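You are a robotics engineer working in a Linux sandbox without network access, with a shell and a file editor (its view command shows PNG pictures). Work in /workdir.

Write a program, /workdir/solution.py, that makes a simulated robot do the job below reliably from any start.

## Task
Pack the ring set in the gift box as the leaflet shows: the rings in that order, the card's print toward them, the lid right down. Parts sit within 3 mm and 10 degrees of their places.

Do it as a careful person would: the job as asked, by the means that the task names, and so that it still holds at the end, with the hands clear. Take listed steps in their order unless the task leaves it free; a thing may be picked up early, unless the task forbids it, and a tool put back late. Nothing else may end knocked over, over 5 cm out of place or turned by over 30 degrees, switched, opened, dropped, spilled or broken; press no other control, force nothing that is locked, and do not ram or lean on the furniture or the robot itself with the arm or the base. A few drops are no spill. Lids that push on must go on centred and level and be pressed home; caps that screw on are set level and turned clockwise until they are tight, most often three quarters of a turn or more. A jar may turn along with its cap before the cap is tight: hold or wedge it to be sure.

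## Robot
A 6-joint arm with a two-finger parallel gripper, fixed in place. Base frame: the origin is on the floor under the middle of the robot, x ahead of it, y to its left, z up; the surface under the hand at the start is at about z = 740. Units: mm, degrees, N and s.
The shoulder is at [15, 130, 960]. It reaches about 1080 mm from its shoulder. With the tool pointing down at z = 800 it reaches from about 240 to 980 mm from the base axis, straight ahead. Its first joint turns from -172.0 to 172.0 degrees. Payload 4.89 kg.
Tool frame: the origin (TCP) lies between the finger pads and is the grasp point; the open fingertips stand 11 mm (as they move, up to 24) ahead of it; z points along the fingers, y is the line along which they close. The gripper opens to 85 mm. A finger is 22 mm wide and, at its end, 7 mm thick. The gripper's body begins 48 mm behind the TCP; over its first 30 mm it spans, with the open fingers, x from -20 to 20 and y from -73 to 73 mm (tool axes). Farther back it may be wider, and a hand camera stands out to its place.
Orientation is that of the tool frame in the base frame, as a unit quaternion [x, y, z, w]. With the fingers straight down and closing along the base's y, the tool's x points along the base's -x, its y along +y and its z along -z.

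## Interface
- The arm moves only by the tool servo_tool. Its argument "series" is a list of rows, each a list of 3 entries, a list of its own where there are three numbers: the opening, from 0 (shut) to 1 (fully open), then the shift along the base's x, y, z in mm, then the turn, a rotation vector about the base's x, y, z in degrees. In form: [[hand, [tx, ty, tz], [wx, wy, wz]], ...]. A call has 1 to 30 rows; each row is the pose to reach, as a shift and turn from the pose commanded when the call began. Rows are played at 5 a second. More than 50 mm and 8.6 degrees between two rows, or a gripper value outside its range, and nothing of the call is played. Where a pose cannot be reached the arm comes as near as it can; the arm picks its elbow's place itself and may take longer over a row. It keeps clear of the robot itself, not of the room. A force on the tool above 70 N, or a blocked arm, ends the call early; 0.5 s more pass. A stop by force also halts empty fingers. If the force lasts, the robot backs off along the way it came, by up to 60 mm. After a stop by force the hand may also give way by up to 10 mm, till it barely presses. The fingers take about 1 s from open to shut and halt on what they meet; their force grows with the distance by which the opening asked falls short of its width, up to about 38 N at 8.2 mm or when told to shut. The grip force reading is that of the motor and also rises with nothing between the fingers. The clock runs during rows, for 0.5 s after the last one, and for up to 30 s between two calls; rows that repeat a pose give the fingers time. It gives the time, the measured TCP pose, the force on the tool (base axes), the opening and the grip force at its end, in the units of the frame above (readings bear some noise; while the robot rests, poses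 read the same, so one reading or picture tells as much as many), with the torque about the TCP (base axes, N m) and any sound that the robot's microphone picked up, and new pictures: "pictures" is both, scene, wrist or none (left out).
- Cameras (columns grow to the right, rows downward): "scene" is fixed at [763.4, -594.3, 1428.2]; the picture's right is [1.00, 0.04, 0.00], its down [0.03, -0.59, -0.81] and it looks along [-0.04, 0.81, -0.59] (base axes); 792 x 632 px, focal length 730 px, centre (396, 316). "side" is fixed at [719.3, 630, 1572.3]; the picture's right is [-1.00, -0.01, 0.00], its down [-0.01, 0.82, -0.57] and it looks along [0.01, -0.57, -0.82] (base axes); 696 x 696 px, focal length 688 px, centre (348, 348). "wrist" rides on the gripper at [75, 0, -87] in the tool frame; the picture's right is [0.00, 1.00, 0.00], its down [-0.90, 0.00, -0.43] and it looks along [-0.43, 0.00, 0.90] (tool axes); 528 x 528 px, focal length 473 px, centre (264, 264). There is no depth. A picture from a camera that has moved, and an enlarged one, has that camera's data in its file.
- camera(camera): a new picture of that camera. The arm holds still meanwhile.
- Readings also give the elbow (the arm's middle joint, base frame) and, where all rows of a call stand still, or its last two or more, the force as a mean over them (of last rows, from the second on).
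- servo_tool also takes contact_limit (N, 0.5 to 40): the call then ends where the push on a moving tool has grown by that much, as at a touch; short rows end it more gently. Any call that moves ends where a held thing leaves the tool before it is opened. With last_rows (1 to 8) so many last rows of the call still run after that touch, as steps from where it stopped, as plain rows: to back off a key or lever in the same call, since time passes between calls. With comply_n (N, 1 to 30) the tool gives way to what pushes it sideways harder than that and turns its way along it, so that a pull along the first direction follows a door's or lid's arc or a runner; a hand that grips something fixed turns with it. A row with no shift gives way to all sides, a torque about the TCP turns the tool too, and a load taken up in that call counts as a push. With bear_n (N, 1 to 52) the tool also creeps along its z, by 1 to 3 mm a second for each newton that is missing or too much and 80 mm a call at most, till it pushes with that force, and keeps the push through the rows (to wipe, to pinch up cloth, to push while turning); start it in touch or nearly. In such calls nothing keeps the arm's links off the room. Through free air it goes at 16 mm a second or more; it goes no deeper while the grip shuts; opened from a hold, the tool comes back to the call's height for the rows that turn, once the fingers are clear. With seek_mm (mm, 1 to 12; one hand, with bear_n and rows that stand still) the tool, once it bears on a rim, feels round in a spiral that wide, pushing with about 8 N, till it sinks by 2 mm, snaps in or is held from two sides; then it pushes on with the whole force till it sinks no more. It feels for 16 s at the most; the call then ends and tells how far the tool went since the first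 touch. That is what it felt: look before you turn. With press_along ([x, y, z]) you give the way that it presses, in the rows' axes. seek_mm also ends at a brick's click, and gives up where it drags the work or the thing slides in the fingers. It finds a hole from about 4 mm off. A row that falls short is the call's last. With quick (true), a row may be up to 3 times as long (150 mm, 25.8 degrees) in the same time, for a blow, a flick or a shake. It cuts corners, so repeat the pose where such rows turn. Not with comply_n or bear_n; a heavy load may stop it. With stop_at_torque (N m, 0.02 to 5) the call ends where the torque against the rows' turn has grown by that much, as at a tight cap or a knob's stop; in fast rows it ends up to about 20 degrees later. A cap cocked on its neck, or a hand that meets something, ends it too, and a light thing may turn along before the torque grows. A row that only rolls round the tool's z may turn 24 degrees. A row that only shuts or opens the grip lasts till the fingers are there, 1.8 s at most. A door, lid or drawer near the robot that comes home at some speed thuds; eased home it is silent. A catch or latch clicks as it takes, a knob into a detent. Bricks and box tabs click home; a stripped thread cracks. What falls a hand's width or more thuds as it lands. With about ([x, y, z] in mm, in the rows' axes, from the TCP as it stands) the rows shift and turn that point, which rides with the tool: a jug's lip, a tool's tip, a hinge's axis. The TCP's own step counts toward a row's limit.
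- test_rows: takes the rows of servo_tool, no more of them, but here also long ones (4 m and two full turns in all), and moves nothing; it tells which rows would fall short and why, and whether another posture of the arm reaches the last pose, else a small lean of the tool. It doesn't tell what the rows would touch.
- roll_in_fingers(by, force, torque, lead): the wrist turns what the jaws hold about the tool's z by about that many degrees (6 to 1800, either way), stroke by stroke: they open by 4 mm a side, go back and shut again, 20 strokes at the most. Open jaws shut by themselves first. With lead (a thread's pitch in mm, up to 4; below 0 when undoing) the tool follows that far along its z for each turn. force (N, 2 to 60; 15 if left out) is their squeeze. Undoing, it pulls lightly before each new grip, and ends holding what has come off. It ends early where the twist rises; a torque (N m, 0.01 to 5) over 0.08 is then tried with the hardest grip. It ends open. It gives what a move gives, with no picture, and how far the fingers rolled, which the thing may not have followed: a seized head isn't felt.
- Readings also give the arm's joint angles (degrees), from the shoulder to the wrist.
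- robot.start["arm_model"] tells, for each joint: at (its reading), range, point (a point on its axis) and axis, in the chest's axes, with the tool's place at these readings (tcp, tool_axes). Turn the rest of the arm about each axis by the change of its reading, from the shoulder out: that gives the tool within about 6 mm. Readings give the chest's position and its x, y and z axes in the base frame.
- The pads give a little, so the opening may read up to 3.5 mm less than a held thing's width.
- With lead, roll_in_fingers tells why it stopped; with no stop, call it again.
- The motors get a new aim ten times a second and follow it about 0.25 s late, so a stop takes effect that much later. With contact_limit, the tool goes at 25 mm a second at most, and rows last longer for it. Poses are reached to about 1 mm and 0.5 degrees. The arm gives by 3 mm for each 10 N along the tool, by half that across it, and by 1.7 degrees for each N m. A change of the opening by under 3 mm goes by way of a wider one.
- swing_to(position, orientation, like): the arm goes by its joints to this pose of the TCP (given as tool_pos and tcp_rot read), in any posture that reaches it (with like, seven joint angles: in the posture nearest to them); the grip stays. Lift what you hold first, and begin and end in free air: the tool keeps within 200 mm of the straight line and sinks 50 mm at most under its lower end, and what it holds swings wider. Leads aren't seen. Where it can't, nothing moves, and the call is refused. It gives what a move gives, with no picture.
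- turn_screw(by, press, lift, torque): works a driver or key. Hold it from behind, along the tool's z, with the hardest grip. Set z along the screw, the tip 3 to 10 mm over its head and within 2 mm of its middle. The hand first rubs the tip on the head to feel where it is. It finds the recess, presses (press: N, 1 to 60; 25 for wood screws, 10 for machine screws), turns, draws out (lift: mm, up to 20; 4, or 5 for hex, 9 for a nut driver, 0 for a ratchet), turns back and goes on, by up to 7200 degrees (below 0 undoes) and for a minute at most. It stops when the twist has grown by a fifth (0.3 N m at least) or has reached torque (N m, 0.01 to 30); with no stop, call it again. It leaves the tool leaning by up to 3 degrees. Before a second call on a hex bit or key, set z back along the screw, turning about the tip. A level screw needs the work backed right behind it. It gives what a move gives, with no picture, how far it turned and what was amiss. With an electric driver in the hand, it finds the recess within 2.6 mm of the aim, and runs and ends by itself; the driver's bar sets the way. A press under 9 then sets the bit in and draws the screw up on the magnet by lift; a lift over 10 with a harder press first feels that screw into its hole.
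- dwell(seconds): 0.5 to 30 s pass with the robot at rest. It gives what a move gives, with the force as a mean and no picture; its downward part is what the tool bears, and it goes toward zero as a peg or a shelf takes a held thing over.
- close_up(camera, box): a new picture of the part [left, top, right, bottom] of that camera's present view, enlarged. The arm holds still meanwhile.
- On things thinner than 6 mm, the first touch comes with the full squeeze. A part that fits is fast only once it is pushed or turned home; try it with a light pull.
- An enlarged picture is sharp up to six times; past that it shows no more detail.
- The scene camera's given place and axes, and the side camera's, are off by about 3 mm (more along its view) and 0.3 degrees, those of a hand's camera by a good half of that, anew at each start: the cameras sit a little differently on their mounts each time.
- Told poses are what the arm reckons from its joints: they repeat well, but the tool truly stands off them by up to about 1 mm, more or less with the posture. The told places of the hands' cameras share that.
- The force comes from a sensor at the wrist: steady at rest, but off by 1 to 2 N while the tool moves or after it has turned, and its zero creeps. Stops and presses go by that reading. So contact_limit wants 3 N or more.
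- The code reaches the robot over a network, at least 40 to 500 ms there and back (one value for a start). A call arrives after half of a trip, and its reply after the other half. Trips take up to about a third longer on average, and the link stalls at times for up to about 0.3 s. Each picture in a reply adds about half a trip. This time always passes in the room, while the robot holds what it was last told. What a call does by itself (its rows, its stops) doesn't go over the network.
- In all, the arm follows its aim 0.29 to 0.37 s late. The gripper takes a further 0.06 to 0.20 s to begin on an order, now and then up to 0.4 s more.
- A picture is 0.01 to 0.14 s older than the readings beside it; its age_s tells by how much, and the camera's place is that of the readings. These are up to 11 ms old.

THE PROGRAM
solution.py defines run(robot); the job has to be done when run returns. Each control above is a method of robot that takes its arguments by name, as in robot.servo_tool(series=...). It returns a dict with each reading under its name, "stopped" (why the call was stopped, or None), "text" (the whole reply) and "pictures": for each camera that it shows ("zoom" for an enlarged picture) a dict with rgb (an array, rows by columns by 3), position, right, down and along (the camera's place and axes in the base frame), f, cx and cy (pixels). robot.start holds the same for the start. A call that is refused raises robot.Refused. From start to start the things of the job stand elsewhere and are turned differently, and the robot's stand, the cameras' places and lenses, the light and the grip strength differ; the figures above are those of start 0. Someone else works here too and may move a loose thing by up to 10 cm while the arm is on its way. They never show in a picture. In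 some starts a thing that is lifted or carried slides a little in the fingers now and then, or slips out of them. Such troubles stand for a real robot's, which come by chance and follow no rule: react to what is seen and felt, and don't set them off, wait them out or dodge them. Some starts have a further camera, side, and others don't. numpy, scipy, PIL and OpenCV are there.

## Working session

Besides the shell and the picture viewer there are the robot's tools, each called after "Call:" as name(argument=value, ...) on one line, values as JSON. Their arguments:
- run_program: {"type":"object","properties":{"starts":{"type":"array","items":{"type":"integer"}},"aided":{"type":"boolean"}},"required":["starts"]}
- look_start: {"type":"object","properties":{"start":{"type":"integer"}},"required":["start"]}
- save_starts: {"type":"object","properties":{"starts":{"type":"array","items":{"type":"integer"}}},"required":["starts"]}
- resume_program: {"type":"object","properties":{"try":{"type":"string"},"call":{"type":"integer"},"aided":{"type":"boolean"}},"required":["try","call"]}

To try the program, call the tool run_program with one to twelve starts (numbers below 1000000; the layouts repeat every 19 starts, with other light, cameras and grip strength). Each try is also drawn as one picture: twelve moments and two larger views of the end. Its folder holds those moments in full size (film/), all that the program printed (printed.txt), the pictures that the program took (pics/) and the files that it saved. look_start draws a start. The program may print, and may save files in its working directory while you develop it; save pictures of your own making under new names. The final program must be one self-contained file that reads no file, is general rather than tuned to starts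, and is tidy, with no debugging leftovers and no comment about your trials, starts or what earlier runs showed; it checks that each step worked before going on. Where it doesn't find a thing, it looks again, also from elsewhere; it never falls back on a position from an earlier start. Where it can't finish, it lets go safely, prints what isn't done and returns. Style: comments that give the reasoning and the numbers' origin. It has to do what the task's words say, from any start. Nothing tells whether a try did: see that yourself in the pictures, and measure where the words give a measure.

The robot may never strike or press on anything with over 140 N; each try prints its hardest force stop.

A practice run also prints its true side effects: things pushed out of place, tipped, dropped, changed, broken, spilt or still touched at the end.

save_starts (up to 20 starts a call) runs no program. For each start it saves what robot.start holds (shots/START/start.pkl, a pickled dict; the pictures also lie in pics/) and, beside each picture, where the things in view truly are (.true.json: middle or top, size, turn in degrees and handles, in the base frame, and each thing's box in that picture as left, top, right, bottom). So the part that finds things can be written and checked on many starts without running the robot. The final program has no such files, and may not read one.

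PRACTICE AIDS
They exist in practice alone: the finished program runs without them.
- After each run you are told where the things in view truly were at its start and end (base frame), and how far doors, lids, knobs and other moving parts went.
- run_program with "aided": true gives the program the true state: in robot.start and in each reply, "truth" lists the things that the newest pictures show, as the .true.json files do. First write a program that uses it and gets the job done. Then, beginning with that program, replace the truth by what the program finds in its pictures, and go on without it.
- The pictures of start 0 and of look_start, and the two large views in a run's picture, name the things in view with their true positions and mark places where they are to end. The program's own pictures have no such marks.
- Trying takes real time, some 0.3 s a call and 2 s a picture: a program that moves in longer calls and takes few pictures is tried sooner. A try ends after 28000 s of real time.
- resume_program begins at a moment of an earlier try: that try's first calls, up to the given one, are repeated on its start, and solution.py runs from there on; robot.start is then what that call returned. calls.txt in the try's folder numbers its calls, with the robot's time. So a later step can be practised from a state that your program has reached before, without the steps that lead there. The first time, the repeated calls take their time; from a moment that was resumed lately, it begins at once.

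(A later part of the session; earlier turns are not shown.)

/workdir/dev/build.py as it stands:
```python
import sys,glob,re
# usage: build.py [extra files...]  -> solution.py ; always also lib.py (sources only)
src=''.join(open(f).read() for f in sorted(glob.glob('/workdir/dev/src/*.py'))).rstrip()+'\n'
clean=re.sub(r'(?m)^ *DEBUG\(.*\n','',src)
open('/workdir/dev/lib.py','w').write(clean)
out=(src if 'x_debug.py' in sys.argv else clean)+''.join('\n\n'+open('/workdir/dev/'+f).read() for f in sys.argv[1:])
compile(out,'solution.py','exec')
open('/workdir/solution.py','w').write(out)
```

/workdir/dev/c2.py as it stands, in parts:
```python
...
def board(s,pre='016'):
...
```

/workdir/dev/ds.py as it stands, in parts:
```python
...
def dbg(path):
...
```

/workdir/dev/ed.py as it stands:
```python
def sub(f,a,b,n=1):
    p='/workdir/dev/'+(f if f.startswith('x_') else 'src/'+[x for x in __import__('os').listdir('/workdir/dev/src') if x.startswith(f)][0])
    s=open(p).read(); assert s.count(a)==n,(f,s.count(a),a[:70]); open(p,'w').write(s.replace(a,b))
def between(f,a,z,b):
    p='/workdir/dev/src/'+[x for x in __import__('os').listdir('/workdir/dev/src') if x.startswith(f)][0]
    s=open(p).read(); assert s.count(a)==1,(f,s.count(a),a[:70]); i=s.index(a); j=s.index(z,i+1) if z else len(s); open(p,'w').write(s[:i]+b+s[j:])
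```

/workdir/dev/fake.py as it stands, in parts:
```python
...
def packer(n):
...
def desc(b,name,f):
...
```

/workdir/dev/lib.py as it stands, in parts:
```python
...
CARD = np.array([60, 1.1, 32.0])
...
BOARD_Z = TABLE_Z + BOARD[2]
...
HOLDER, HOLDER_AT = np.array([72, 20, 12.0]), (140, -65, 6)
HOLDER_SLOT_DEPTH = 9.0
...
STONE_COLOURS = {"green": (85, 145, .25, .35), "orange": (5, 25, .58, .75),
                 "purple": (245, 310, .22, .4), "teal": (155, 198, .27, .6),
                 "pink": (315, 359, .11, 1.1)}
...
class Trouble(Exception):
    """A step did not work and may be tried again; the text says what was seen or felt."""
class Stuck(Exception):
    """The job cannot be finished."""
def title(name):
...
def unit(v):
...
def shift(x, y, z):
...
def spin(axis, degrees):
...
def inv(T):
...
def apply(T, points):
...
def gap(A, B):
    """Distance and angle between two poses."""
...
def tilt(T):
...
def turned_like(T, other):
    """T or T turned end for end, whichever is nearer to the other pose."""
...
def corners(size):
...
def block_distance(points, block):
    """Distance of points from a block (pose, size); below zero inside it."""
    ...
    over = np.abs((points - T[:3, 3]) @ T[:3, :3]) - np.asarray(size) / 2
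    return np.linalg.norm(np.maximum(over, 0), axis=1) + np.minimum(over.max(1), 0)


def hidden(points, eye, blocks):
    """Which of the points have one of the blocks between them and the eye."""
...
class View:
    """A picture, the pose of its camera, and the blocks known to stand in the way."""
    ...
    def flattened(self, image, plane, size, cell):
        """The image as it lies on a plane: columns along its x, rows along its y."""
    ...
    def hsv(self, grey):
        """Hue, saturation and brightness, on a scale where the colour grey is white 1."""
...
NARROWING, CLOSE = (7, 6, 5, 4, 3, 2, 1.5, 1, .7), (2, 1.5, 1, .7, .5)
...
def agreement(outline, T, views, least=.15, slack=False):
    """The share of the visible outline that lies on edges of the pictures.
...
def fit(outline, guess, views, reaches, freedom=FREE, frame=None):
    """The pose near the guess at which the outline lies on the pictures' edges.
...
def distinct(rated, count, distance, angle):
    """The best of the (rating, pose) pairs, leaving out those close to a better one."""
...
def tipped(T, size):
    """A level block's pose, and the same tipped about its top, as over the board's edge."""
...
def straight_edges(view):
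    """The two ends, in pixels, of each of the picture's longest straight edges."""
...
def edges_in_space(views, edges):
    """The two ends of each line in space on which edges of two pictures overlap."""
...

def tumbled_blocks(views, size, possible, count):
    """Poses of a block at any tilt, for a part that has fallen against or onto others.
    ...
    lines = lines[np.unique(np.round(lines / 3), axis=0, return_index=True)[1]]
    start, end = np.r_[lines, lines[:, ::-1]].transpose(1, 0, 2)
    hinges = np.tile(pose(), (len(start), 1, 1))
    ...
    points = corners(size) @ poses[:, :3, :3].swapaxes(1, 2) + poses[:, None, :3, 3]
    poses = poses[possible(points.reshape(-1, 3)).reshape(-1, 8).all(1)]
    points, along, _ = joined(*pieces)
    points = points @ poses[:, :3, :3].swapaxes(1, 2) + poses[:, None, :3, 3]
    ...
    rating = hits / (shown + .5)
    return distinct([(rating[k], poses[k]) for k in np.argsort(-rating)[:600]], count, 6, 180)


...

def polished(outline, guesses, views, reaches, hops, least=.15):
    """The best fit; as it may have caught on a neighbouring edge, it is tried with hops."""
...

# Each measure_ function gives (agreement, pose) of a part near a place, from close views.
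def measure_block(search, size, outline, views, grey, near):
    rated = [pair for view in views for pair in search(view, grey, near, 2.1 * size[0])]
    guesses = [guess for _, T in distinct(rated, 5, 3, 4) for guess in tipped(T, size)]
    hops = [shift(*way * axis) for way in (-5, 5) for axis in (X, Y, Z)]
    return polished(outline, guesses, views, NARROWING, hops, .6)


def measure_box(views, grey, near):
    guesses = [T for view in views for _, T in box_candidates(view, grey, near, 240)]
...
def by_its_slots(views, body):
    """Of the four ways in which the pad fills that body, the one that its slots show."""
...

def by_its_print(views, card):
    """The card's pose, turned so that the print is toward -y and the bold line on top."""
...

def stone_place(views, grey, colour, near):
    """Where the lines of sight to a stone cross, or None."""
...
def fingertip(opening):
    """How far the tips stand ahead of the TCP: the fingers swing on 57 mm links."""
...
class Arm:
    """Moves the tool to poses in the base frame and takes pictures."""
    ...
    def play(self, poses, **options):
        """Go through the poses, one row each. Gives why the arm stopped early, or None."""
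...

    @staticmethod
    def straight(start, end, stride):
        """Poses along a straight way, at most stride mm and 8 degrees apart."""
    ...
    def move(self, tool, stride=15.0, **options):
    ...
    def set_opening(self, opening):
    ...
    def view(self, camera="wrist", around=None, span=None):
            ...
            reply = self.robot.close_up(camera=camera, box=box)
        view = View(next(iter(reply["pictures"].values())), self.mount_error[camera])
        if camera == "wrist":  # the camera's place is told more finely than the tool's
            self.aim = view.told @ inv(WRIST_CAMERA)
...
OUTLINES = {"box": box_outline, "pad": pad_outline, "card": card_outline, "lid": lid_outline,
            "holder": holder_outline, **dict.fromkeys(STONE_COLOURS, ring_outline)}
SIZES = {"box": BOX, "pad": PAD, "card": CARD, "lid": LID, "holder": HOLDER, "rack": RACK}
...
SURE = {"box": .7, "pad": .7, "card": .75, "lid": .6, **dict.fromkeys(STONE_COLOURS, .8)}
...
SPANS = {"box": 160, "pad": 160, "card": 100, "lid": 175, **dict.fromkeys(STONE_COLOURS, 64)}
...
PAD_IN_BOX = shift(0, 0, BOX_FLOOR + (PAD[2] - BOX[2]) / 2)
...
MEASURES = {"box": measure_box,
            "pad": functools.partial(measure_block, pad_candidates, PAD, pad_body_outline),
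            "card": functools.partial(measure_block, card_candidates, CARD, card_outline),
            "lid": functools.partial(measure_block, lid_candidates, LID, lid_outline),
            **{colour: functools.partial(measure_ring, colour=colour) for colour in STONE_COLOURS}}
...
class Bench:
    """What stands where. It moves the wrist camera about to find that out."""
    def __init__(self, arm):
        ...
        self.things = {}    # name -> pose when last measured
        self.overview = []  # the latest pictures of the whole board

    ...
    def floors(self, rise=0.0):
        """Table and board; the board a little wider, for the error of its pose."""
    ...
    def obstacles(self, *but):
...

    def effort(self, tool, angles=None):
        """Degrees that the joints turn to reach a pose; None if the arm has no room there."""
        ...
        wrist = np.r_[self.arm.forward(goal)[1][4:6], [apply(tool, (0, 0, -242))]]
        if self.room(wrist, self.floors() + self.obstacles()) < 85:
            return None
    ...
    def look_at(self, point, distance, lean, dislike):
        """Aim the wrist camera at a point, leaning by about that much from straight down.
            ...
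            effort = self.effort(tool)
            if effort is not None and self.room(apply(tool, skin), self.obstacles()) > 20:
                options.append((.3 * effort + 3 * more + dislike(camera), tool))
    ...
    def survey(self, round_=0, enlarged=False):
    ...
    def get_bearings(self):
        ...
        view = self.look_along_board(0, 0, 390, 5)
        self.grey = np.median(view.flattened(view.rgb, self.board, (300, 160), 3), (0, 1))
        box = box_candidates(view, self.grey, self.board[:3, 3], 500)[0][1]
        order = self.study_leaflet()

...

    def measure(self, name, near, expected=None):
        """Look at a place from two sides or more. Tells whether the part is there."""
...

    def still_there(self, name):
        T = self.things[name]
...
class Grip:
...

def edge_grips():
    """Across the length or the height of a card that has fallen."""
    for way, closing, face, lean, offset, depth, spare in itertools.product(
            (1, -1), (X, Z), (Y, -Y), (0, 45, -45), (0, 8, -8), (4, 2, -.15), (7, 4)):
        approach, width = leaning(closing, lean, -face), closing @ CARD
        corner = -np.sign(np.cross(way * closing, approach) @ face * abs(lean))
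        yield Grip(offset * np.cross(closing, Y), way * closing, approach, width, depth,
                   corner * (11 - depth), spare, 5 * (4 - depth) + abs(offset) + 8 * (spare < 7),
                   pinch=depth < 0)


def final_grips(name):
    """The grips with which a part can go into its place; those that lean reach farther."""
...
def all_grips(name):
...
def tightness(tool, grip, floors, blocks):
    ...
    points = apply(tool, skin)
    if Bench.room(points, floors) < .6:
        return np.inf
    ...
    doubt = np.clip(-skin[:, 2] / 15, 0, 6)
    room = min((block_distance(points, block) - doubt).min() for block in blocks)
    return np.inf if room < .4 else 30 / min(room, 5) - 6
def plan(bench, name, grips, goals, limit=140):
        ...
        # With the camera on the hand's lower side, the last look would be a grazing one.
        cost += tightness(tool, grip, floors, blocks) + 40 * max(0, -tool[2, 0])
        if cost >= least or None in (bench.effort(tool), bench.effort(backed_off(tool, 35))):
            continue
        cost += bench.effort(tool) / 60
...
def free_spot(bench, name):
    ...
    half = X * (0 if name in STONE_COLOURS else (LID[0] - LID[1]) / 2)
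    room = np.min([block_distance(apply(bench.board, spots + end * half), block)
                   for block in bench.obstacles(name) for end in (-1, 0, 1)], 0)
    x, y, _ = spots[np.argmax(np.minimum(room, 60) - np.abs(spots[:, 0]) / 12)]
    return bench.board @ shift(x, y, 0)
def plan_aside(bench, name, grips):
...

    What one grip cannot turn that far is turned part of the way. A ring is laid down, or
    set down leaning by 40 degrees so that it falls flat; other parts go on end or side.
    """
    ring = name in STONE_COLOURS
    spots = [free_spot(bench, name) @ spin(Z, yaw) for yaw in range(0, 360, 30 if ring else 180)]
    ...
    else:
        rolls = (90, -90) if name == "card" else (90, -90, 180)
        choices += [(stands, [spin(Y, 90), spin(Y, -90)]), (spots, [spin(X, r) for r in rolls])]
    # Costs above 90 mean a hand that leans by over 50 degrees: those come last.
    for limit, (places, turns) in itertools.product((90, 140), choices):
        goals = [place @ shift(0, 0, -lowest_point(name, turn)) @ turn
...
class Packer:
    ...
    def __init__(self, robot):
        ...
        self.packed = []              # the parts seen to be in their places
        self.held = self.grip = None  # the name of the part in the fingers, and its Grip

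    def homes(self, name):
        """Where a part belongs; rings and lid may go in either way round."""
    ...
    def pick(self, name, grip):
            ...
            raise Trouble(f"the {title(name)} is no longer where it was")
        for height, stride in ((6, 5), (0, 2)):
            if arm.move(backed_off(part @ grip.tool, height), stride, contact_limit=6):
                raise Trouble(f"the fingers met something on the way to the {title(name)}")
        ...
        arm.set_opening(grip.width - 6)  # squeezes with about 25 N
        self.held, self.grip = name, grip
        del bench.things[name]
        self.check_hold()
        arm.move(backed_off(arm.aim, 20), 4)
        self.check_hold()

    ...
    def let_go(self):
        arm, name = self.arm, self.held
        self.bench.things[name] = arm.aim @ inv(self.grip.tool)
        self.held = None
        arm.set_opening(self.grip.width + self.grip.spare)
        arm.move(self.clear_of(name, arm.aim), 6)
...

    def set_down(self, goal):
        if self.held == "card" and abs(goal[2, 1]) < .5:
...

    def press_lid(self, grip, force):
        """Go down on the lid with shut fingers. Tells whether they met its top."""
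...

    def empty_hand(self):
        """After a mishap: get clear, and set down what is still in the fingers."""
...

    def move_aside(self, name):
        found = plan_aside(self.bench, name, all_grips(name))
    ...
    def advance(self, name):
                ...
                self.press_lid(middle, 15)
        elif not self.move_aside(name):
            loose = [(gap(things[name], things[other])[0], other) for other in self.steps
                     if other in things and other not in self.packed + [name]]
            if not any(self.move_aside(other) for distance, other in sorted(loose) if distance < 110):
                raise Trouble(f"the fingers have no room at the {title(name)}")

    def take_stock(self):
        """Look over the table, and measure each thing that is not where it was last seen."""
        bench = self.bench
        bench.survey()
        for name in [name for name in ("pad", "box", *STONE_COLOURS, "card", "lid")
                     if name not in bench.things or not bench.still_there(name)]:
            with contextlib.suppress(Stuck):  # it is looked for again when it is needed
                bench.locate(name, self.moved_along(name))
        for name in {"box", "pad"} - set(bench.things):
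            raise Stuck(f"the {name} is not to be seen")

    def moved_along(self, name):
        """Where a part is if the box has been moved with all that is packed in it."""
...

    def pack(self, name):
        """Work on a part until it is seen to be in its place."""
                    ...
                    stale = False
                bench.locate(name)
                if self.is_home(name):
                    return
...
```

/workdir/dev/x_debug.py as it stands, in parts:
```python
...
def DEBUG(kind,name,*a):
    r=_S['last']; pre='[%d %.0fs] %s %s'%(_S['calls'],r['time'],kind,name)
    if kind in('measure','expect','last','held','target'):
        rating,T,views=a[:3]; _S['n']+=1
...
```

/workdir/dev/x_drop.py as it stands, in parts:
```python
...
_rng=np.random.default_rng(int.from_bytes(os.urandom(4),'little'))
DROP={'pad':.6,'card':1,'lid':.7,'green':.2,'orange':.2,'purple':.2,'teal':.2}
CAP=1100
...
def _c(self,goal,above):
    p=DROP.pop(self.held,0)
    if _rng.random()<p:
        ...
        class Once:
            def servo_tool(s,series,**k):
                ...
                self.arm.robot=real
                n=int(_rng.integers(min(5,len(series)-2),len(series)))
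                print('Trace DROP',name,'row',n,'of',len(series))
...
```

Call:
resume_program(try="016_start60", call=401, aided=true)

```text
start 60: the program crashed; ended at 981 s after 41 calls; force stops 0; side effects: set card is still touched; picture: runs/024_start60/film.png
truly, at the start (base frame, mm): ring pad middle [699.0, 185.0, 763.0], turned 5.0 degrees; green stone ring middle [617.0, -7.0, 766.0], turned 148.0 degrees; orange stone ring middle [537.0, 75.0, 766.0], turned 116.0 degrees; purple stone ring middle [668.0, -97.0, 754.0], turned 165.0 degrees; teal stone ring middle [590.0, 16.0, 766.0], turned 11.0 degrees; care card middle [821.0, -169.0, 771.0], turned -45.0 degrees; clear lid middle [901.0, -59.0, 770.0], turned -141.0 degrees; pink stone ring middle [626.0, 25.0, 772.0], turned -45.0 degrees; ring packing board middle [768.0, -24.0, 754.0], turned -45.0 degrees; blue gift box middle [796.0, 4.0, 760.0], turned -45.0 degrees
truly, at the end (base frame, mm): ring pad middle [797.0, 4.0, 767.0], turned -45.0 degrees; green stone ring middle [765.0, 26.0, 781.0], turned 136.0 degrees; orange stone ring middle [782.0, 8.0, 781.0], turned 135.0 degrees; purple stone ring middle [800.0, -10.0, 781.0], turned 135.0 degrees; teal stone ring middle [818.0, -28.0, 781.0], turned 135.0 degrees; care card middle [840.0, 33.0, 752.0], turned -46.0 degrees; clear lid middle [901.0, -59.0, 770.0], turned -141.0 degrees; blue gift box middle [796.0, 4.0, 760.0], turned -45.0 degrees; ring packing board middle [768.0, -24.0, 754.0], turned -45.0 degrees; pink stone ring middle [627.0, 25.0, 772.0], turned -45.0 degrees; ring set leaflet middle [1011.0, 195.0, 873.0], turned -56.0 degrees
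67 6 -> 66.7 0.0 [838.5, 33.4, 775.5] [0.5, -0.1, -0.6] 
61.5 -9.0 -> 62.4 1.9 [838.7, 33.4, 770.4] [-1.2, 0.2, 8.3] 
58 0 -> 56.4 4.0 [839.2, 33.4, 771.9] [-1.4, 0.6, 11.8] 
58 19 -> 58.4 0.0 [838.6, 33.0, 773.5] [0.8, 0.4, -0.3] stopped in row 8: the held thing left th
    [([839.0, 33.0, 752.0], -45.0, 90)]
61.5 -11.299999999999955 -> 62.0 2.0 [839.0, 33.0, 770.5] [-0.8, -0.2, 8.4] 
55 0 -> 54.1 2.1 [839.8, 32.7, 772.7] [-0.4, 1.0, 11.9] 
55 19 -> 55.1 0.1 [838.8, 33.3, 775.4] [-0.1, 0.5, -0.7] stopped in row 8: the held thing left th
    [([839.0, 33.0, 752.0], -45.0, 90)]
61.5 -14.700000000000045 -> 62.7 5.0 [839.3, 32.9, 770.2] [-2.3, -0.5, 15.7] 
58 0 -> 58.1 0.0 [839.4, 33.0, 772.1] [1.4, -0.7, 0.8] stopped in row 2: the held thing left th
58 23 -> 58.1 0.1 [839.4, 33.1, 794.8] [0.6, 0.1, 0.1] 
    [([839.0, 33.0, 752.0], -45.0, 90)]
61.5 -14.899999999999977 -> 62.4 5.9 [840.2, 32.7, 770.3] [-2.7, 1.0, 16.5] 
55 0 -> 52.1 1.1 [840.3, 33.1, 773.5] [1.1, 0.2, 3.0] stopped in row 2: the held thing left th
55 23 -> 54.8 0.1 [840.9, 33.4, 795.1] [0.5, -0.1, -0.3] 
    [([840.0, 33.0, 752.0], -45.0, 90)]
61.5 -14.899999999999977 -> 62.7 4.6 [841.0, 33.2, 770.1] [-2.5, 1.6, 13.6] 
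50 0 -> 48.8 8.1 [841.4, 33.7, 773.6] [-2.4, 2.0, 21.2] 
50 23 -> 49.5 0.1 [840.9, 33.1, 777.2] [1.7, -0.3, -0.3] stopped in row 10: the held thing left t
    [([840.0, 33.0, 752.0], -45.0, 90)]
67 -8.600000000000023 -> 66.7 0.1 [840.5, 33.0, 769.3] [0.3, 0.2, 0.4] 
67 0 -> 67.3 1.1 [831.2, 42.7, 769.8] [1.1, -0.9, 2.6] 
    [([839.0, 34.0, 752.0], -46.0, 90)]
67 0 -> 67.3 1.3 [845.6, 28.4, 769.8] [-0.7, 0.5, 2.2] 
    [([840.0, 33.0, 752.0], -46.0, 90)]
```

```bash
cd /workdir/dev; cat > x_push.py <<'E'
import pickle
def run(robot):
    st=pickle.load(open('/workdir/shots/3/start.pkl','rb')) if False else None
    arm=Arm.__new__(Arm); arm.robot=robot; arm.reading=robot.start; arm.bias=np.zeros(3); arm.aim=arm.measured; arm.opening=67
    def card():
        r=robot.camera(camera='side'); t=[t for t in r['truth'] if 'card' in t['name']]
        if not t: t=[t for t in robot.camera(camera='wrist')['truth'] if 'card' in t['name']]
        return np.array(t[0]['centre']),t[0]['yaw']
    arm.move(shift(0,0,25)@arm.aim); 
    for op,roll,lean in ((0,0,0),(0,90,0),(0,0,6),(0,90,6),(0,90,25),(0,0,-6),(30,0,-4),(30,0,-12)):
        c,yaw=card(); arm.set_opening(op)
        way=1 if (c-[839,33,752])@[1,-1,0]<=3 else -1
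        F=shift(*c)@spin(Z,-45+90*(1-way))   # x = push direction
        back=(30+4+(11 if roll else 7)) if op==0 else 30+4-op/2
        if op: lean=-lean; lean=-lean
        T=F@shift(-back,0,0)@spin(Y,lean)@spin(Z,90+roll+90*(1-way))@spin(Y,180)@shift(0,0,-fingertip(op))
        T=turned_like(T,arm.aim)
        arm.move(shift(0,0,20)@T); arm.move(shift(0,0,7)@T,4); arm.move(shift(0,0,-4)@T,1,contact_limit=3); arm.move(shift(0,0,-.4)@arm.measured)
        z=(arm.measured-T)[2,3]; f0=arm.reading['force']
        arm.move(shift(*F[:3,0]*12)@arm.aim,1.5); f=arm.reading['force']; z2=(arm.measured-T)[2,3]
        arm.move(shift(0,0,25)@arm.aim); c2,y2=card()
        print(op,roll,lean,'z %.1f %.1f'%(z,z2),f0,f,'moved %.1f'%((c2-c)@F[:3,0]),y2,c2[2])
    raise SystemExit(1)
E
python3 build.py x_push.py
```

```text
(no output)
```

Call:
resume_program(try="016_start60", call=401, aided=true)

```text
start 60: the program crashed; ended at 1014 s after 73 calls; force stops 0; side effects: none; picture: runs/025_start60/film.png
truly, at the start (base frame, mm): ring pad middle [699.0, 185.0, 763.0], turned 5.0 degrees; green stone ring middle [617.0, -7.0, 766.0], turned 148.0 degrees; orange stone ring middle [537.0, 75.0, 766.0], turned 116.0 degrees; purple stone ring middle [668.0, -97.0, 754.0], turned 165.0 degrees; teal stone ring middle [590.0, 16.0, 766.0], turned 11.0 degrees; care card middle [821.0, -169.0, 771.0], turned -45.0 degrees; clear lid middle [901.0, -59.0, 770.0], turned -141.0 degrees; pink stone ring middle [626.0, 25.0, 772.0], turned -45.0 degrees; ring packing board middle [768.0, -24.0, 754.0], turned -45.0 degrees; blue gift box middle [796.0, 4.0, 760.0], turned -45.0 degrees
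truly, at the end (base frame, mm): ring pad middle [797.0, 4.0, 767.0], turned -45.0 degrees; green stone ring middle [765.0, 26.0, 781.0], turned 136.0 degrees; orange stone ring middle [782.0, 8.0, 781.0], turned 135.0 degrees; purple stone ring middle [800.0, -10.0, 781.0], turned 135.0 degrees; teal stone ring middle [818.0, -28.0, 781.0], turned 135.0 degrees; care card middle [840.0, 32.0, 752.0], turned -45.0 degrees; clear lid middle [901.0, -59.0, 770.0], turned -141.0 degrees; blue gift box middle [796.0, 4.0, 760.0], turned -45.0 degrees; ring packing board middle [768.0, -24.0, 754.0], turned -45.0 degrees; pink stone ring middle [627.0, 25.0, 772.0], turned -45.0 degrees; ring set leaflet middle [1011.0, 195.0, 873.0], turned -56.0 degrees
0 0 0 z -0.4 0.5 [0.2, -0.1, 1.4] [-1.3, 0.7, 3.4] moved 0.7 -46.0 752.0
0 90 0 z 20.8 20.4 [-0.2, 0.0, 0.1] [-0.1, 0.9, 0.3] moved 0.0 -46.0 752.0
0 0 6 z -0.0 0.8 [0.1, -0.1, 0.4] [0.0, 1.1, 2.8] moved 0.0 -46.0 752.0
0 90 6 z 20.5 20.7 [0.3, -0.6, 1.3] [-0.1, 0.5, 1.0] moved 0.0 -46.0 752.0
0 90 25 z 43.5 43.0 [0.6, 0.1, -0.3] [-0.4, 0.4, 0.2] moved 0.0 -46.0 752.0
0 0 -6 z -0.2 0.2 [0.2, -0.4, -0.2] [-0.5, 1.9, 3.1] moved 1.4 -45.0 752.0
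30 0 -4 z 1.2 1.7 [-1.2, 0.1, 0.4] [-1.1, 1.1, 2.5] moved 1.4 -45.0 752.0
30 0 -12 z 3.8 4.5 [0.7, 0.3, 0.3] [1.0, -1.2, 2.8] moved 1.4 -45.0 752.0
```

```bash
cd /workdir/dev; cat > x_push.py <<'E'
def run(robot):
    arm=Arm.__new__(Arm); arm.robot=robot; arm.reading=robot.start; arm.bias=np.zeros(3); arm.aim=arm.measured; arm.opening=67
    def card(tag=''):
        t=[t for t in robot.camera(camera='wrist')['truth'] if 'card' in t['name']]; r=arm.reading
        print(tag,[(x['centre'],x['yaw'],x['tilt']) for x in t],r['tool_pos'],r['gripper_width'],r['finger_force'],r['force'],(r['stopped'] or '')[:50])
    F=turned_like(shift(839,33.3,752)@spin(Z,-45+90)@spin(Y,180),arm.aim); u=unit([1,-1,0]); v=unit([1,1,0])
    def at(x,y,z,op): return shift(*(x*u+y*v+(z+fingertip(op))*Z))@F
    arm.move(at(0,0,4,67)); arm.move(at(0,0,-5,67),1); card('pressed')
    arm.move(at(12,0,-5,67),.6); card('slow push, 10 N')
    arm.move(at(12,0,5,67)); arm.set_opening(80); arm.move(at(3,0,5,80)); arm.move(at(3,0,-2,80),1); card('pressed')
    arm.move(at(-20,0,-2,80),30); card('fast push'); arm.move(at(-20,0,15,80)); card()
    c=np.array([t for t in robot.camera(camera='wrist')['truth'] if 'card' in t['name']][0]['centre']); x=(c-F[:3,3])@u
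    arm.set_opening(68); arm.move(at(x,22,15,60)); arm.move(at(x,22,-5,60),1,contact_limit=4); card('beside')
    arm.set_opening(57); card('shut'); arm.move(at(x,22,15,60),2); card('lifted')
    arm.set_opening(53); card('harder'); arm.move(at(x,22,25,60),2); card('lifted')
    raise SystemExit(1)
E
python3 build.py x_push.py
```

```text
(no output)
```

Call:
resume_program(try="016_start60", call=401, aided=true)

```text
start 60: the program crashed; ended at 944 s after 29 calls; force stops 0; side effects: set card is still touched; picture: runs/026_start60/film.png
truly, at the start (base frame, mm): ring pad middle [699.0, 185.0, 763.0], turned 5.0 degrees; green stone ring middle [617.0, -7.0, 766.0], turned 148.0 degrees; orange stone ring middle [537.0, 75.0, 766.0], turned 116.0 degrees; purple stone ring middle [668.0, -97.0, 754.0], turned 165.0 degrees; teal stone ring middle [590.0, 16.0, 766.0], turned 11.0 degrees; care card middle [821.0, -169.0, 771.0], turned -45.0 degrees; clear lid middle [901.0, -59.0, 770.0], turned -141.0 degrees; pink stone ring middle [626.0, 25.0, 772.0], turned -45.0 degrees; ring packing board middle [768.0, -24.0, 754.0], turned -45.0 degrees; blue gift box middle [796.0, 4.0, 760.0], turned -45.0 degrees
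truly, at the end (base frame, mm): ring pad middle [797.0, 4.0, 767.0], turned -45.0 degrees; green stone ring middle [765.0, 26.0, 781.0], turned 136.0 degrees; orange stone ring middle [782.0, 8.0, 781.0], turned 135.0 degrees; purple stone ring middle [800.0, -10.0, 781.0], turned 135.0 degrees; teal stone ring middle [818.0, -28.0, 781.0], turned 135.0 degrees; care card middle [839.0, 34.0, 783.0], turned -46.0 degrees; clear lid middle [901.0, -59.0, 770.0], turned -141.0 degrees; blue gift box middle [796.0, 4.0, 760.0], turned -45.0 degrees; ring packing board middle [768.0, -24.0, 754.0], turned -45.0 degrees; ring set leaflet middle [1011.0, 195.0, 873.0], turned -56.0 degrees; pink stone ring middle [626.0, 25.0, 772.0], turned -45.0 degrees
pressed [([839.0, 34.0, 752.0], -45.0, 90)] [839.0, 33.3, 768.9] 67.7 1.9 [-1.4, 0.3, 9.7] 
slow push, 10 N [([839.0, 33.0, 752.0], -45.0, 90)] [846.7, 26.8, 769.1] 68.0 4.6 [-4.4, 4.5, 9.9] 
pressed [([839.0, 33.0, 752.0], -45.0, 90)] [841.4, 31.2, 764.8] 79.9 1.0 [0.6, -0.4, 3.4] 
fast push [([839.0, 34.0, 752.0], -46.0, 90)] [825.6, 46.6, 765.1] 80.5 3.0 [2.3, -2.9, 4.2] 
 [([839.0, 34.0, 752.0], -46.0, 90)] [824.8, 47.7, 779.1] 79.9 0.1 [0.3, -0.2, -0.9] 
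beside [([839.0, 34.0, 752.0], -46.0, 90)] [853.7, 49.6, 765.5] 68.0 0.0 [0.6, -0.9, -0.8] 
shut [([838.0, 34.0, 753.0], -46.0, 89)] [853.7, 49.6, 765.5] 60.1 11.8 [0.7, -0.3, -0.8] 
lifted [([838.0, 34.0, 773.0], -46.0, 89)] [853.9, 49.4, 786.1] 60.1 11.9 [1.3, 0.5, -0.2] 
harder [([838.0, 34.0, 773.0], -46.0, 89)] [853.9, 49.4, 786.0] 60.1 39.9 [0.7, 0.0, 0.2] 
lifted [([839.0, 34.0, 783.0], -46.0, 89)] [854.1, 49.5, 795.7] 60.1 39.1 [1.0, 0.6, 0.0]
```

```bash
cd /workdir/dev; cat > c5.py <<'E'
from c2 import *
from pic import pic,picmap
def grey_of(run,B):
    n=[n for c,k,n in picmap(run) if k=='wrist'][1]; v=pic(run,n); return np.median(v.flattened(v.rgb,B,(300,160),3),(0,1))
if __name__=='__main__':
  good=[];bad=[]
  for f in sorted(glob.glob('../runs/01[56]_start*/log.txt')):
    run=f.split('/')[2]; s=int(run[9:]); l=open(f).read(); g=grey_of(run,board(s,run[:3])); k=0
    for m in re.finditer(r'(?:measure|expect) card #(\d+) (0.[6-9]\d).*TRUE \[(.*?)\]',l):
        name,r,T,V,_=dbg(f[:-7]+'d%03d.pkl'%int(m.group(1))); ok=np.linalg.norm(T[:3,3]-eval(m.group(3)))<4
        k+=ok
        if ok and k>4: continue
        for v in V:
            if abs(unit(v.eye-T[:3,3])@T[:3,1])<.3: continue
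            P=T@spin(X,90)@shift(0,0,0); h,sa,va=(v.flattened(c,P,(46,24),.5) for c in v.hsv(g)); L=v.flattened(v.lab[...,0],P,(46,24),.2); ink=(L<.6*cv2.dilate(L,np.ones((1,15)))).mean()
            kraft=((h>18)&(h<37)&(sa>.25)&(sa<.7)).mean()
            (good if ok else bad).append((s,r,np.median(h),np.median(sa),np.median(va),ink,kraft,(sa<.25).mean()))
  good=np.array(good);bad=np.array(bad); fr=good[:,5]>.03
  for n,a in(('front',good[fr]),('back',good[~fr]),('bad',bad)): print(n,len(a)); print(np.percentile(a,[0,5,50,90,100],axis=0))
E
python3 c5.py
```

```text
front 63
[[ 39.     0.82  28.25   0.01   0.75   0.03   0.     0.8 ]
 [ 41.     0.84  28.44   0.07   0.89   0.05   0.     0.81]
 [ 54.     0.87  33.04   0.12   1.31   0.07   0.16   0.83]
 [ 68.     0.93  35.27   0.15   1.56   0.1    0.17   0.96]
 [ 72.     0.98 314.51   0.17   1.72   0.1    0.2    1.  ]]
back 60
[[39.    0.82 29.81  0.39  0.65  0.    0.75  0.  ]
 [39.    0.85 30.08  0.41  0.69  0.    0.78  0.  ]
 [55.    0.89 31.14  0.48  0.91  0.    1.    0.  ]
 [68.    0.96 32.07  0.51  1.13  0.    1.    0.19]
 [72.    0.98 32.84  0.53  1.5   0.    1.    0.25]]
bad 396
[[ 56.     0.6    0.     0.     0.     0.     0.     0.  ]
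 [ 56.     0.6   33.82   0.02   0.8    0.     0.     0.  ]
 [ 67.     0.65  37.64   0.44   1.55   0.01   0.33   0.02]
 [ 70.     0.76  44.12   0.5    1.74   0.03   0.89   0.69]
 [ 70.     0.95 234.36   0.54   1.95   0.05   0.99   1.  ]]
```

```bash
cd /workdir/dev; cat > e_tmp.py <<'E'
from ed import *
# --- tumbled search: known things' edges are left out; floors bound the corners
between('30','def tumbled_blocks(','    start, end = np.r_','''def tumbled_blocks(views, size, floors):
    """Poses of a block at any tilt, for a part that has fallen against or onto others.

    The block is hinged on each edge that two pictures show and that belongs to nothing
    known, and is swung round it till its other edges lie on edges too.
    """
    edges = [straight_edges(view) for view in views]
    lines = edges_in_space(views, edges)
    lines = lines[np.unique(np.round(lines / 3), axis=0, return_index=True)[1]]
    lines = lines[clearance(lines, views[-1].blocks).max(1) > 2]
''')
sub('30','''    poses = poses[possible(points.reshape(-1, 3)).reshape(-1, 8).all(1)]
''','''    poses = poses[clearance(points, floors).min(1) > -4]
''')
sub('30','''    return distinct([(rating[k], poses[k]) for k in np.argsort(-rating)[:600]], count, 6, 180)
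''','''    rated = [(rating[k], poses[k]) for k in np.argsort(-rating)[:600]]
    return [T for _, T in distinct(rated, 8, 6, 180)]
''')
sub('10','''    return np.linalg.norm(np.maximum(over, 0), axis=1) + np.minimum(over.max(1), 0)
''','''    return np.linalg.norm(np.maximum(over, 0), axis=-1) + np.minimum(over.max(-1), 0)


def clearance(points, blocks):
    """Distance of each point from the nearest of the blocks."""
    return np.min([block_distance(points, block) for block in blocks], 0, initial=np.inf)
''')
between('50','    @staticmethod\n    def room(','    def effort(','')
sub('50','self.room(wrist, self.floors() + self.obstacles()) < 85','clearance(wrist, self.floors() + self.obstacles()).min() < 85')
sub('50','if effort is not None and self.room(apply(tool, skin), self.obstacles()) > 20:','if effort is not None and clearance(apply(tool, skin), self.obstacles()).min() > 20:')
sub('60','Bench.room(points, floors) < .6','clearance(points, floors).min() < .6')
sub('60','room = min((block_distance(points, block) - doubt).min() for block in blocks)','room = (clearance(points, blocks) - doubt).min()')
sub('60','''    room = np.min([block_distance(apply(bench.board, spots + end * half), block)
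                   for block in bench.obstacles(name) for end in (-1, 0, 1)], 0)
''','''    ends = apply(bench.board, [spots - half, spots, spots + half])
    room = clearance(ends, bench.obstacles(name)).min(0)
''')
between('30','def by_its_print(','def stone_place(','''def card_side(views, grey, card):
    """Masks of ink, of cream paper and of brown on the card's -y side; None if none shows it."""
    view = min(views, key=lambda v: unit(v.eye - card[:3, 3]) @ card[:3, 1])
    if unit(view.eye - card[:3, 3]) @ card[:3, 1] > -.2:
        return None
    hue, saturation, light = (view.flattened(image, card @ spin(X, 90), (46, 24), .2)
                              for image in (*view.hsv(grey)[:2], view.lab[..., 0]))
    ink = light < .6 * cv2.dilate(light, np.ones((1, 15)))
    return ink, saturation < .25, (hue > 22) & (hue < 35) & (saturation > .3) & (saturation < .6)


def is_card(views, grey, card):
    """Edges of other things may frame a card's size by chance; its colours tell it from those."""
    sides = [card_side(views, grey, T) for T in (card, card @ spin(Z, 180))]
    shares = [max(brown.mean(), cream.mean() * (ink.mean() > .02))
              for ink, cream, brown in filter(None, sides)]
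    return min(shares, default=0) > .55


def by_its_print(views, grey, card):
    """The card's pose, turned so that the print is toward -y and the bold line on top."""
    ways = []
    for T in (card, card @ spin(Z, 180)):
        side = card_side(views, grey, T)
        if side is None:  # a side that no picture shows may bear the print; a blank one does not
            ways.append((.015, T))
        else:
            lower, upper = (half.mean() for half in np.split(side[0], 2))
            ways.append(((lower + upper) / 2, T if upper >= lower else T @ spin(Y, 180)))
    return max(ways, key=lambda way: way[0])[1]


''')
between('30','# Each measure_ function','def measure_box(','''# Each measure_ function gives (agreement, pose) of a part near a place, from close views.
def measure_block(search, size, outline, views, grey, near):
    rated = [pair for view in views for pair in search(view, grey, near, 2.1 * size[0])]
    guesses = [guess for _, T in distinct(rated, 5, 3, 4) for guess in tipped(T, size)]
    return polished(outline, guesses, views, NARROWING, BLOCK_HOPS, .6)


''')
sub('30','def polished(','''BLOCK_HOPS = [shift(*way * axis) for way in (-5, 5) for axis in (X, Y, Z)]


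def polished(''')
between('50','    def measure(self','    def still_there(','''    def readings(self, name, views, near, expected):
        """(rating, pose) by ever wider searches: the expected pose, level ones, any at all."""
        outline = pad_body_outline if name == "pad" else OUTLINES[name]

        def rate(T):
            if T is None or name == "card" and not is_card(views, self.grey, T):
                return 0
            if name in STONE_COLOURS:  # known by its stone's colour, even if a slot hides the rest
                return agreement(outline, T, views, slack=True)
            sunk = clearance(apply(T, corners(SIZES[name])), self.floors()).min() < -4
            return 0 if sunk else agreement(outline, T, views, .5, slack=True)

        if expected is not None:
            T = fit(outline, expected, views, NARROWING[4:] + (.5,), (1, 1, 1, 3, 3, 3))
            DEBUG("expect", name, rate(T), T, views, expected)
            yield rate(T) + .08, T  # what is expected needs less proof
        _, T = MEASURES[name](views, self.grey, near)
        DEBUG("measure", name, rate(T), T, views)
        yield rate(T), T
        if name in ("pad", "card", "lid"):
            fits = [fit(outline, guess, views, NARROWING[3:])
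                    for guess in tumbled_blocks(views, SIZES[name], self.floors())]
            _, T = polished(outline, sorted(fits, key=rate)[-1:], views, CLOSE, BLOCK_HOPS, .6)
            DEBUG("tumbled", name, rate(T), T, views)
            yield rate(T), T

    def measure(self, name, near, expected=None, span=None):
        """Look at a place from two sides or more. Tells whether the part is there."""
        views, blocks, span = [], self.obstacles(name, "lid"), span or SPANS[name]
        small = span <= SPANS["card"]
        probes = near + corners((14, 14, 14)) * small

        def dislike(camera):
            sight = camera[:3, 2]
            alike = max((sight @ view.camera[:3, 2] for view in views), default=0)
            cost = 1200 * max(0, alike - .8) + 60 * hidden(probes, camera[:3, 3], blocks).mean()
            if name == "card" and expected is not None:  # see its two faces in turn
                cost += 200 * ((-1) ** len(views) * sight @ expected[:3, 1] < .25)
            return cost

        for count in range(1, 5):
            self.look_at(near, 200 if small else 225, 35 if name == "card" else 28, dislike)
            views.append(self.arm.view("wrist", near, span))
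            views[-1].blocks += blocks
            best = 0
            for rating, T in self.readings(name, views, near, expected) if count > 1 else ():
                if rating > SURE[name] - .05 * (count - 2):
                    self.things[name] = (by_its_print(views, self.grey, T) if name == "card" else
                                         by_its_slots(views, T) if name == "pad" else T)
                    return True
                best = max(best, rating)
            if best < .35 and count > 1 + (span > SPANS[name]):
                break
        return False

    def locate(self, name, hint=None):
        """Measure a part where it was, at the hint, where it fell, or where an overview shows it."""
        was = self.things.get(name, self.card_in_holder if name == "card" else None)
        for _, T in distinct([(0, T) for T in (was, hint) if T is not None], 2, 2, 5):
            if self.measure(name, T[:3, 3] + 4 * Z, T):
                return
        self.things.pop(name, None)
        if name in self.ways and name not in STONE_COLOURS:
            start, end = self.ways[name]
            for x, y, _ in np.linspace(end, start, int(np.linalg.norm(end - start) / 100 + 1.6)):
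                if self.measure(name, np.array([x, y, BOARD_Z + 20]), span=240):
                    return
        for round_ in range(4):
            if round_ or not self.overview:
                self.survey(round_, enlarged=name in STONE_COLOURS)
            if any(self.measure(name, near) for near in self.likely_places(name)):
                return
        raise Stuck(f"the {title(name)} is not to be seen")

''')
sub('50','''        self.overview = []  # the''','''        self.ways = {}      # name -> from where to where it was last carried
        self.overview = []  # the''')
sub('50','''        self.grey = np.median(view.flattened(view.rgb, self.board, (300, 160), 3), (0, 1))
''','''        self.grey = np.median(view.flattened(view.rgb, self.board, (300, 160), 3), (0, 1))
        self.grey *= min(1, 255 / 1.4 / self.grey.max())  # white stands out even where it clips
''')
sub('40','''        view = View(next(iter(reply["pictures"].values())), self.mount_error[camera])
''','''            # In glaring light an enlargement washes out sooner than the whole picture does.
            if share > .4 and (reply["pictures"]["zoom"]["rgb"].min(2) > 248).mean() > .4:
                reply = self.robot.camera(camera=camera)
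        view = View(next(iter(reply["pictures"].values())), self.mount_error[camera])
''')
sub('x_debug.py',"('measure','expect',","('measure','tumbled','expect',")
# --- grips and job
between('60','def edge_grips(','def final_grips(','''def edge_grips():
    """Across a fallen card, wherever its edges stand free: the tips are too round to pinch it."""
    holds = ((5, 0), (5, 7), (5, -7), (5, 10), (5, -10), (2.6, 8.4), (2.6, -8.4))
    for way, closing, lean, end, (depth, aside), spare in itertools.product(
            (1, -1), (X, Z), np.arange(0, 360, 22.5), (0, .5, -.5, 1, -1), holds, (7, 4)):
        along = X + Z - closing
        yield Grip(end * along * (CARD / 2 - 1.5), way * closing, leaning(closing, lean, Y),
                   closing @ CARD, depth, aside, spare,
                   8 * abs(end) + abs(aside) + 4 * (5 - depth) + 8 * (spare < 7))


''')
sub('60','''    What one grip cannot turn that far is turned part of the way. A ring is laid down, or
    set down leaning by 40 degrees so that it falls flat; other parts go on end or side.
''','''    What one grip cannot turn that far is turned part of the way. A ring is laid down, or
    set down leaning by 40 degrees so that it falls flat. Pad and lid go on end or side;
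    the card goes on end, or is laid across its holder, where its edges stand free.
''')
sub('60','''    else:
        rolls = (90, -90) if name == "card" else (90, -90, 180)
        choices += [(stands, [spin(Y, 90), spin(Y, -90)]), (spots, [spin(X, r) for r in rolls])]
''','''    else:
        across = [bench.things["holder"] @ shift(0, 0, HOLDER[2] / 2) @ spin(Z, yaw) for yaw in (90, -90)]
        rests, rolls = (across, (90, -90)) if name == "card" else (spots, (90, -90, 180))
        choices += [(stands, [spin(Y, 90), spin(Y, -90)]), (rests, [spin(X, r) for r in rolls])]
''')
sub('60','''        cost += tightness(tool, grip, floors, blocks) + 40 * max(0, -tool[2, 0])
''','''        cost += tightness(tool, grip, floors, blocks) + 40 * max(0, -tool[2, 0])
        cost += sum(20 * (gap(tool, miss) < np.array([2, 6])).all() for miss in bench.misses)
''')
sub('50','''        self.overview = []  # the''','''        self.misses = []    # the tool's poses at which a grip has failed
        self.overview = []  # the''')
sub('60','''        for height, stride in ((6, 5), (0, 2)):
''','''        bench.misses.append(part @ grip.tool)  # until the grip is felt to hold
        for height, stride in ((6, 5), (0, 2)):
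''')
sub('60','''        self.held, self.grip = name, grip
        del bench.things[name]
        DEBUG("gripped", name)
        self.check_hold()
''','''        self.held, self.grip, self.source = name, grip, part
        del bench.things[name]
        DEBUG("gripped", name)
        self.check_hold()
        bench.misses.pop()
''')
sub('60','''and its Grip
''','''and its Grip
        self.source = None            # the pose from which it was taken
''')
sub('60','''        self.bench.things[name] = arm.aim @ inv(self.grip.tool)
        self.held = None
''','''        self.bench.things[name] = arm.aim @ inv(self.grip.tool)
        self.bench.ways[name], self.held = (self.source[:3, 3], arm.aim[:3, 3]), None
''')
between('60','    def set_down(','    def press_lid(','''    def set_down(self, goal, into_holder=True):
        if into_holder and self.held == "card" and abs(goal[2, 1]) < .5:
            self.insert(goal, HOLDER_SLOT_DEPTH, "holder")
            return
        self.carry(goal, 15)
        with contextlib.suppress(Trouble):  # if it does not show, it is set down by feel alone
            self.sight_held(goal)
        self.check_hold()
        self.lower(goal, 0)
        self.let_go()

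''')
between('60','    def empty_hand(','    def move_aside(','''    def empty_hand(self, put_back=False):
        """After a mishap: get clear, and set what is still in the fingers aside or back."""
        arm, bench, name = self.arm, self.bench, self.held
        arm.play([arm.aim] * 4)  # fingers that have lost a part take a while to shut
        if name and not self.holding():
            bench.ways[name], self.held = (self.source[:3, 3], arm.aim[:3, 3]), None
            arm.set_opening(arm.width + self.grip.spare)
        arm.move(backed_off(arm.aim, 30), 6)
        if self.held:
            bench.things[name] = arm.aim @ inv(self.grip.tool)
            found = not put_back and plan_aside(bench, name, [self.grip])
            del bench.things[name]
            self.set_down(found[1] if found else self.source, into_holder=bool(found))

''')
between('60','''        elif not self.move_aside(name):''','    def take_stock(','''        elif not self.move_aside(name):
            self.make_room(name)

    def make_room(self, name):
        """Move the nearest loose part aside, if loose parts are what keeps the fingers off."""
        things, cleared = self.bench.things, copy.copy(self.bench)
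        loose = sorted(set(self.steps) & set(things) - {name, *self.packed},
                       key=lambda other: gap(things[name], things[other])[0])
        cleared.things = {other: T for other, T in things.items() if other not in loose}
        for other in loose if plan_aside(cleared, name, all_grips(name)) else ():
            if gap(things[name], things[other])[0] < 130 and self.move_aside(other):
                return
        raise Trouble(f"the fingers can get no hold of the {title(name)}")

''')
between('60','    def moved_along(','    def pack(','''    def hint(self, name):
        """Where a part is if it has dropped into its place, or has been moved with the box."""
        things = self.bench.things
        if name == "box":
            return things["pad"] @ inv(PAD_IN_BOX) if self.packed and "pad" in things else None
        known = ("box" if name == "pad" else "pad") in things
        return self.homes(name)[0] if known and name in self.bench.ways else None

''')
sub('60','bench.locate(name, self.moved_along(name))','bench.locate(name, self.hint(name))')
sub('60','''                bench.locate(name)
''','''                bench.locate(name, self.hint(name))
''')
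E
python3 e_tmp.py && python3 build.py x_debug.py && cat > c6.py <<'E'
from c5 import *
n=[0,0,0,0]
for f in sorted(glob.glob('../runs/01[56]_start*/log.txt')):
    run=f.split('/')[2]; s=int(run[9:]); l=open(f).read(); B=board(s,run[:3]); g=grey_of(run,B); g=g*min(1,182/g.max()); b=Bench(None); b.board=B
    for m in re.finditer(r'(?:measure|expect) card #(\d+) (0.(?:6[5-9]|[7-9]\d)).*TRUE \[(.*?)\]',l):
        name,r,T,V,_=dbg(f[:-7]+'d%03d.pkl'%int(m.group(1))); ok=np.linalg.norm(T[:3,3]-eval(m.group(3)))<4
        c=is_card(V,g,T) and clearance(apply(T,corners(CARD)),b.floors()).min()>-4; n[2*ok+int(c)]+=1
        if c!=ok: print(run,m.group(1),m.group(2),len(V),ok,c,apply(inv(B),T[:3,3]),round(tilt(T)))
print(n)
E
python3 c6.py
```

```text
016_start56 68 0.67 2 False True [-95.59 -64.1    8.35] 101
016_start56 110 0.89 2 False True [-117.35  -61.92    8.33] 115
016_start56 141 0.67 2 False True [-96.51 -64.01   8.28] 101
016_start61 93 0.72 2 False True [-100.35  -64.61   10.36] 92
[91, 4, 0, 157]
```

```bash
cd /workdir/dev; cat > e_tmp.py <<'E'
from ed import *
sub('50','''            sunk = clearance(apply(T, corners(SIZES[name])), self.floors()).min() < -4
''','''            fixtures = [(self.things[fixed], SIZES[fixed]) for fixed in ("rack", "holder")]
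            sunk = (clearance(apply(T, corners(SIZES[name])), self.floors()).min() < -4
                    or clearance(T[:3, 3], fixtures) < -2)
''')
sub('60','''        with contextlib.suppress(Trouble):
            packer.empty_hand()''','''        for put_back in (False, True):
            with contextlib.suppress(Trouble, robot.Refused):
                packer.empty_hand(put_back)
''')
sub('x_drop.py',"DROP={'pad':.6,'card':1,'lid':.7,'green':.2,'orange':.2,'purple':.2,'teal':.2}","DROP={'pad':[.7],'card':[1],'lid':[.8,1]}")
sub('x_drop.py',"p=DROP.pop(self.held,0)","p=(DROP.get(self.held) or [0]).pop()")
sub('x_drop.py',"min(5,len(series)-2),len(series)","2,len(series)-(3 if name=='card' else 0)")
open('x_drop.py','a').write('''_pack=Packer.pack; _lost=set()
def _p(self,name):
    if name in _lost: return
    try: _pack(self,name)
    except Stuck as e:
        if name!='card': raise
        print('Trace card stuck',e); _lost.add(name)
Packer.pack=_p
_mr=Packer.make_room; _n=[0]
def _m(self,name):
    try: _mr(self,name)
    except Trouble as e:
        _n[0]+=1
        if _n[0]%3==0: raise Stuck(str(e))
        raise
Packer.make_room=_m
''')
E
python3 e_tmp.py && python3 build.py x_debug.py x_drop.py && cat > p3.py <<'E'
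from fake import *
import lib
for n in (3,9,13,0):
    p=packer(n); b=p.bench; b.things['pad']=p.homes('pad')[0]
    for c in p.order: b.things[c]=p.homes(c)[0]
    p.packed=['pad']+p.order; H=p.homes('card')[0]
    for tag,T in (('edge',b.board@shift(9,90.5,.55)@spin(X,90)),('onpad',H@shift(0,6,-4.4)@spin(X,-90)),('lean',H@shift(0,-11,4.5)@spin(X,48)),('rings',H@shift(0,-20,15.6)@spin(X,90)),('wall',b.board@shift(20,3,12.3)@spin(X,-40)),('flat',b.board@shift(70,-20,.55)@spin(X,90))):
        out=[]; t0=time.time()
        for k in range(4):
            b.things['card']=T; f=plan(b,'card',final_grips('card'),p.homes('card'))
            if f: out.append('HOME '+desc(b,'card',f)); break
            f=plan_aside(b,'card',all_grips('card')); out.append(desc(b,'card',f))
            if not f: break
            T=f[1]
        print(n,tag,'%.0fs'%(time.time()-t0),' | '.join(out))
E
python3 p3.py
```

```text
3 edge 2s w60 c18 s0/0->90 | w60 c8 s45/45->0 | HOME w1 c0 s0/0->0
3 onpad 1s w60 c15 s23/67->0 | HOME w1 c0 s0/0->0
3 lean 5s w60 c10 s3/45->90 | w60 c8 s45/45->0 | HOME w1 c0 s0/0->0
3 rings 1s w60 c8 s45/45->0 | HOME w1 c0 s0/0->0
3 wall 1s w60 c14 s18/22->0 | HOME w1 c0 s0/0->0
3 flat 3s NONE
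9 edge 2s w60 c18 s0/0->90 | w60 c8 s45/45->0 | HOME w1 c0 s0/0->0
9 onpad 1s w60 c15 s23/67->0 | HOME w1 c0 s0/0->0
9 lean 5s w60 c10 s3/45->90 | w60 c8 s45/45->0 | HOME w1 c0 s0/0->0
9 rings 1s w60 c8 s45/45->0 | HOME w1 c0 s0/0->0
9 wall 1s w60 c14 s18/22->0 | HOME w1 c0 s0/0->0
9 flat 3s NONE
13 edge 2s w60 c18 s0/0->90 | w60 c8 s45/45->0 | HOME w1 c0 s0/0->0
13 onpad 1s w60 c15 s23/67->0 | HOME w1 c0 s0/0->0
13 lean 5s w60 c10 s3/45->90 | w60 c8 s45/45->0 | HOME w1 c0 s0/0->0
13 rings 1s w60 c8 s45/45->0 | HOME w1 c0 s0/0->0
13 wall 1s w60 c14 s18/22->0 | HOME w1 c0 s0/0->0
13 flat 3s NONE
0 edge 2s w60 c18 s0/0->90 | w60 c8 s45/45->0 | HOME w1 c0 s0/0->0
0 onpad 6s w60 c15 s0/0->90 | w60 c15 s23/67->0 | HOME w1 c0 s0/0->0
0 lean 5s w60 c10 s3/45->90 | w60 c8 s45/45->0 | HOME w1 c0 s0/0->0
0 rings 1s w60 c8 s45/45->0 | HOME w1 c0 s0/0->0
0 wall 1s w60 c14 s18/22->0 | HOME w1 c0 s0/0->0
0 flat 3s NONE
```

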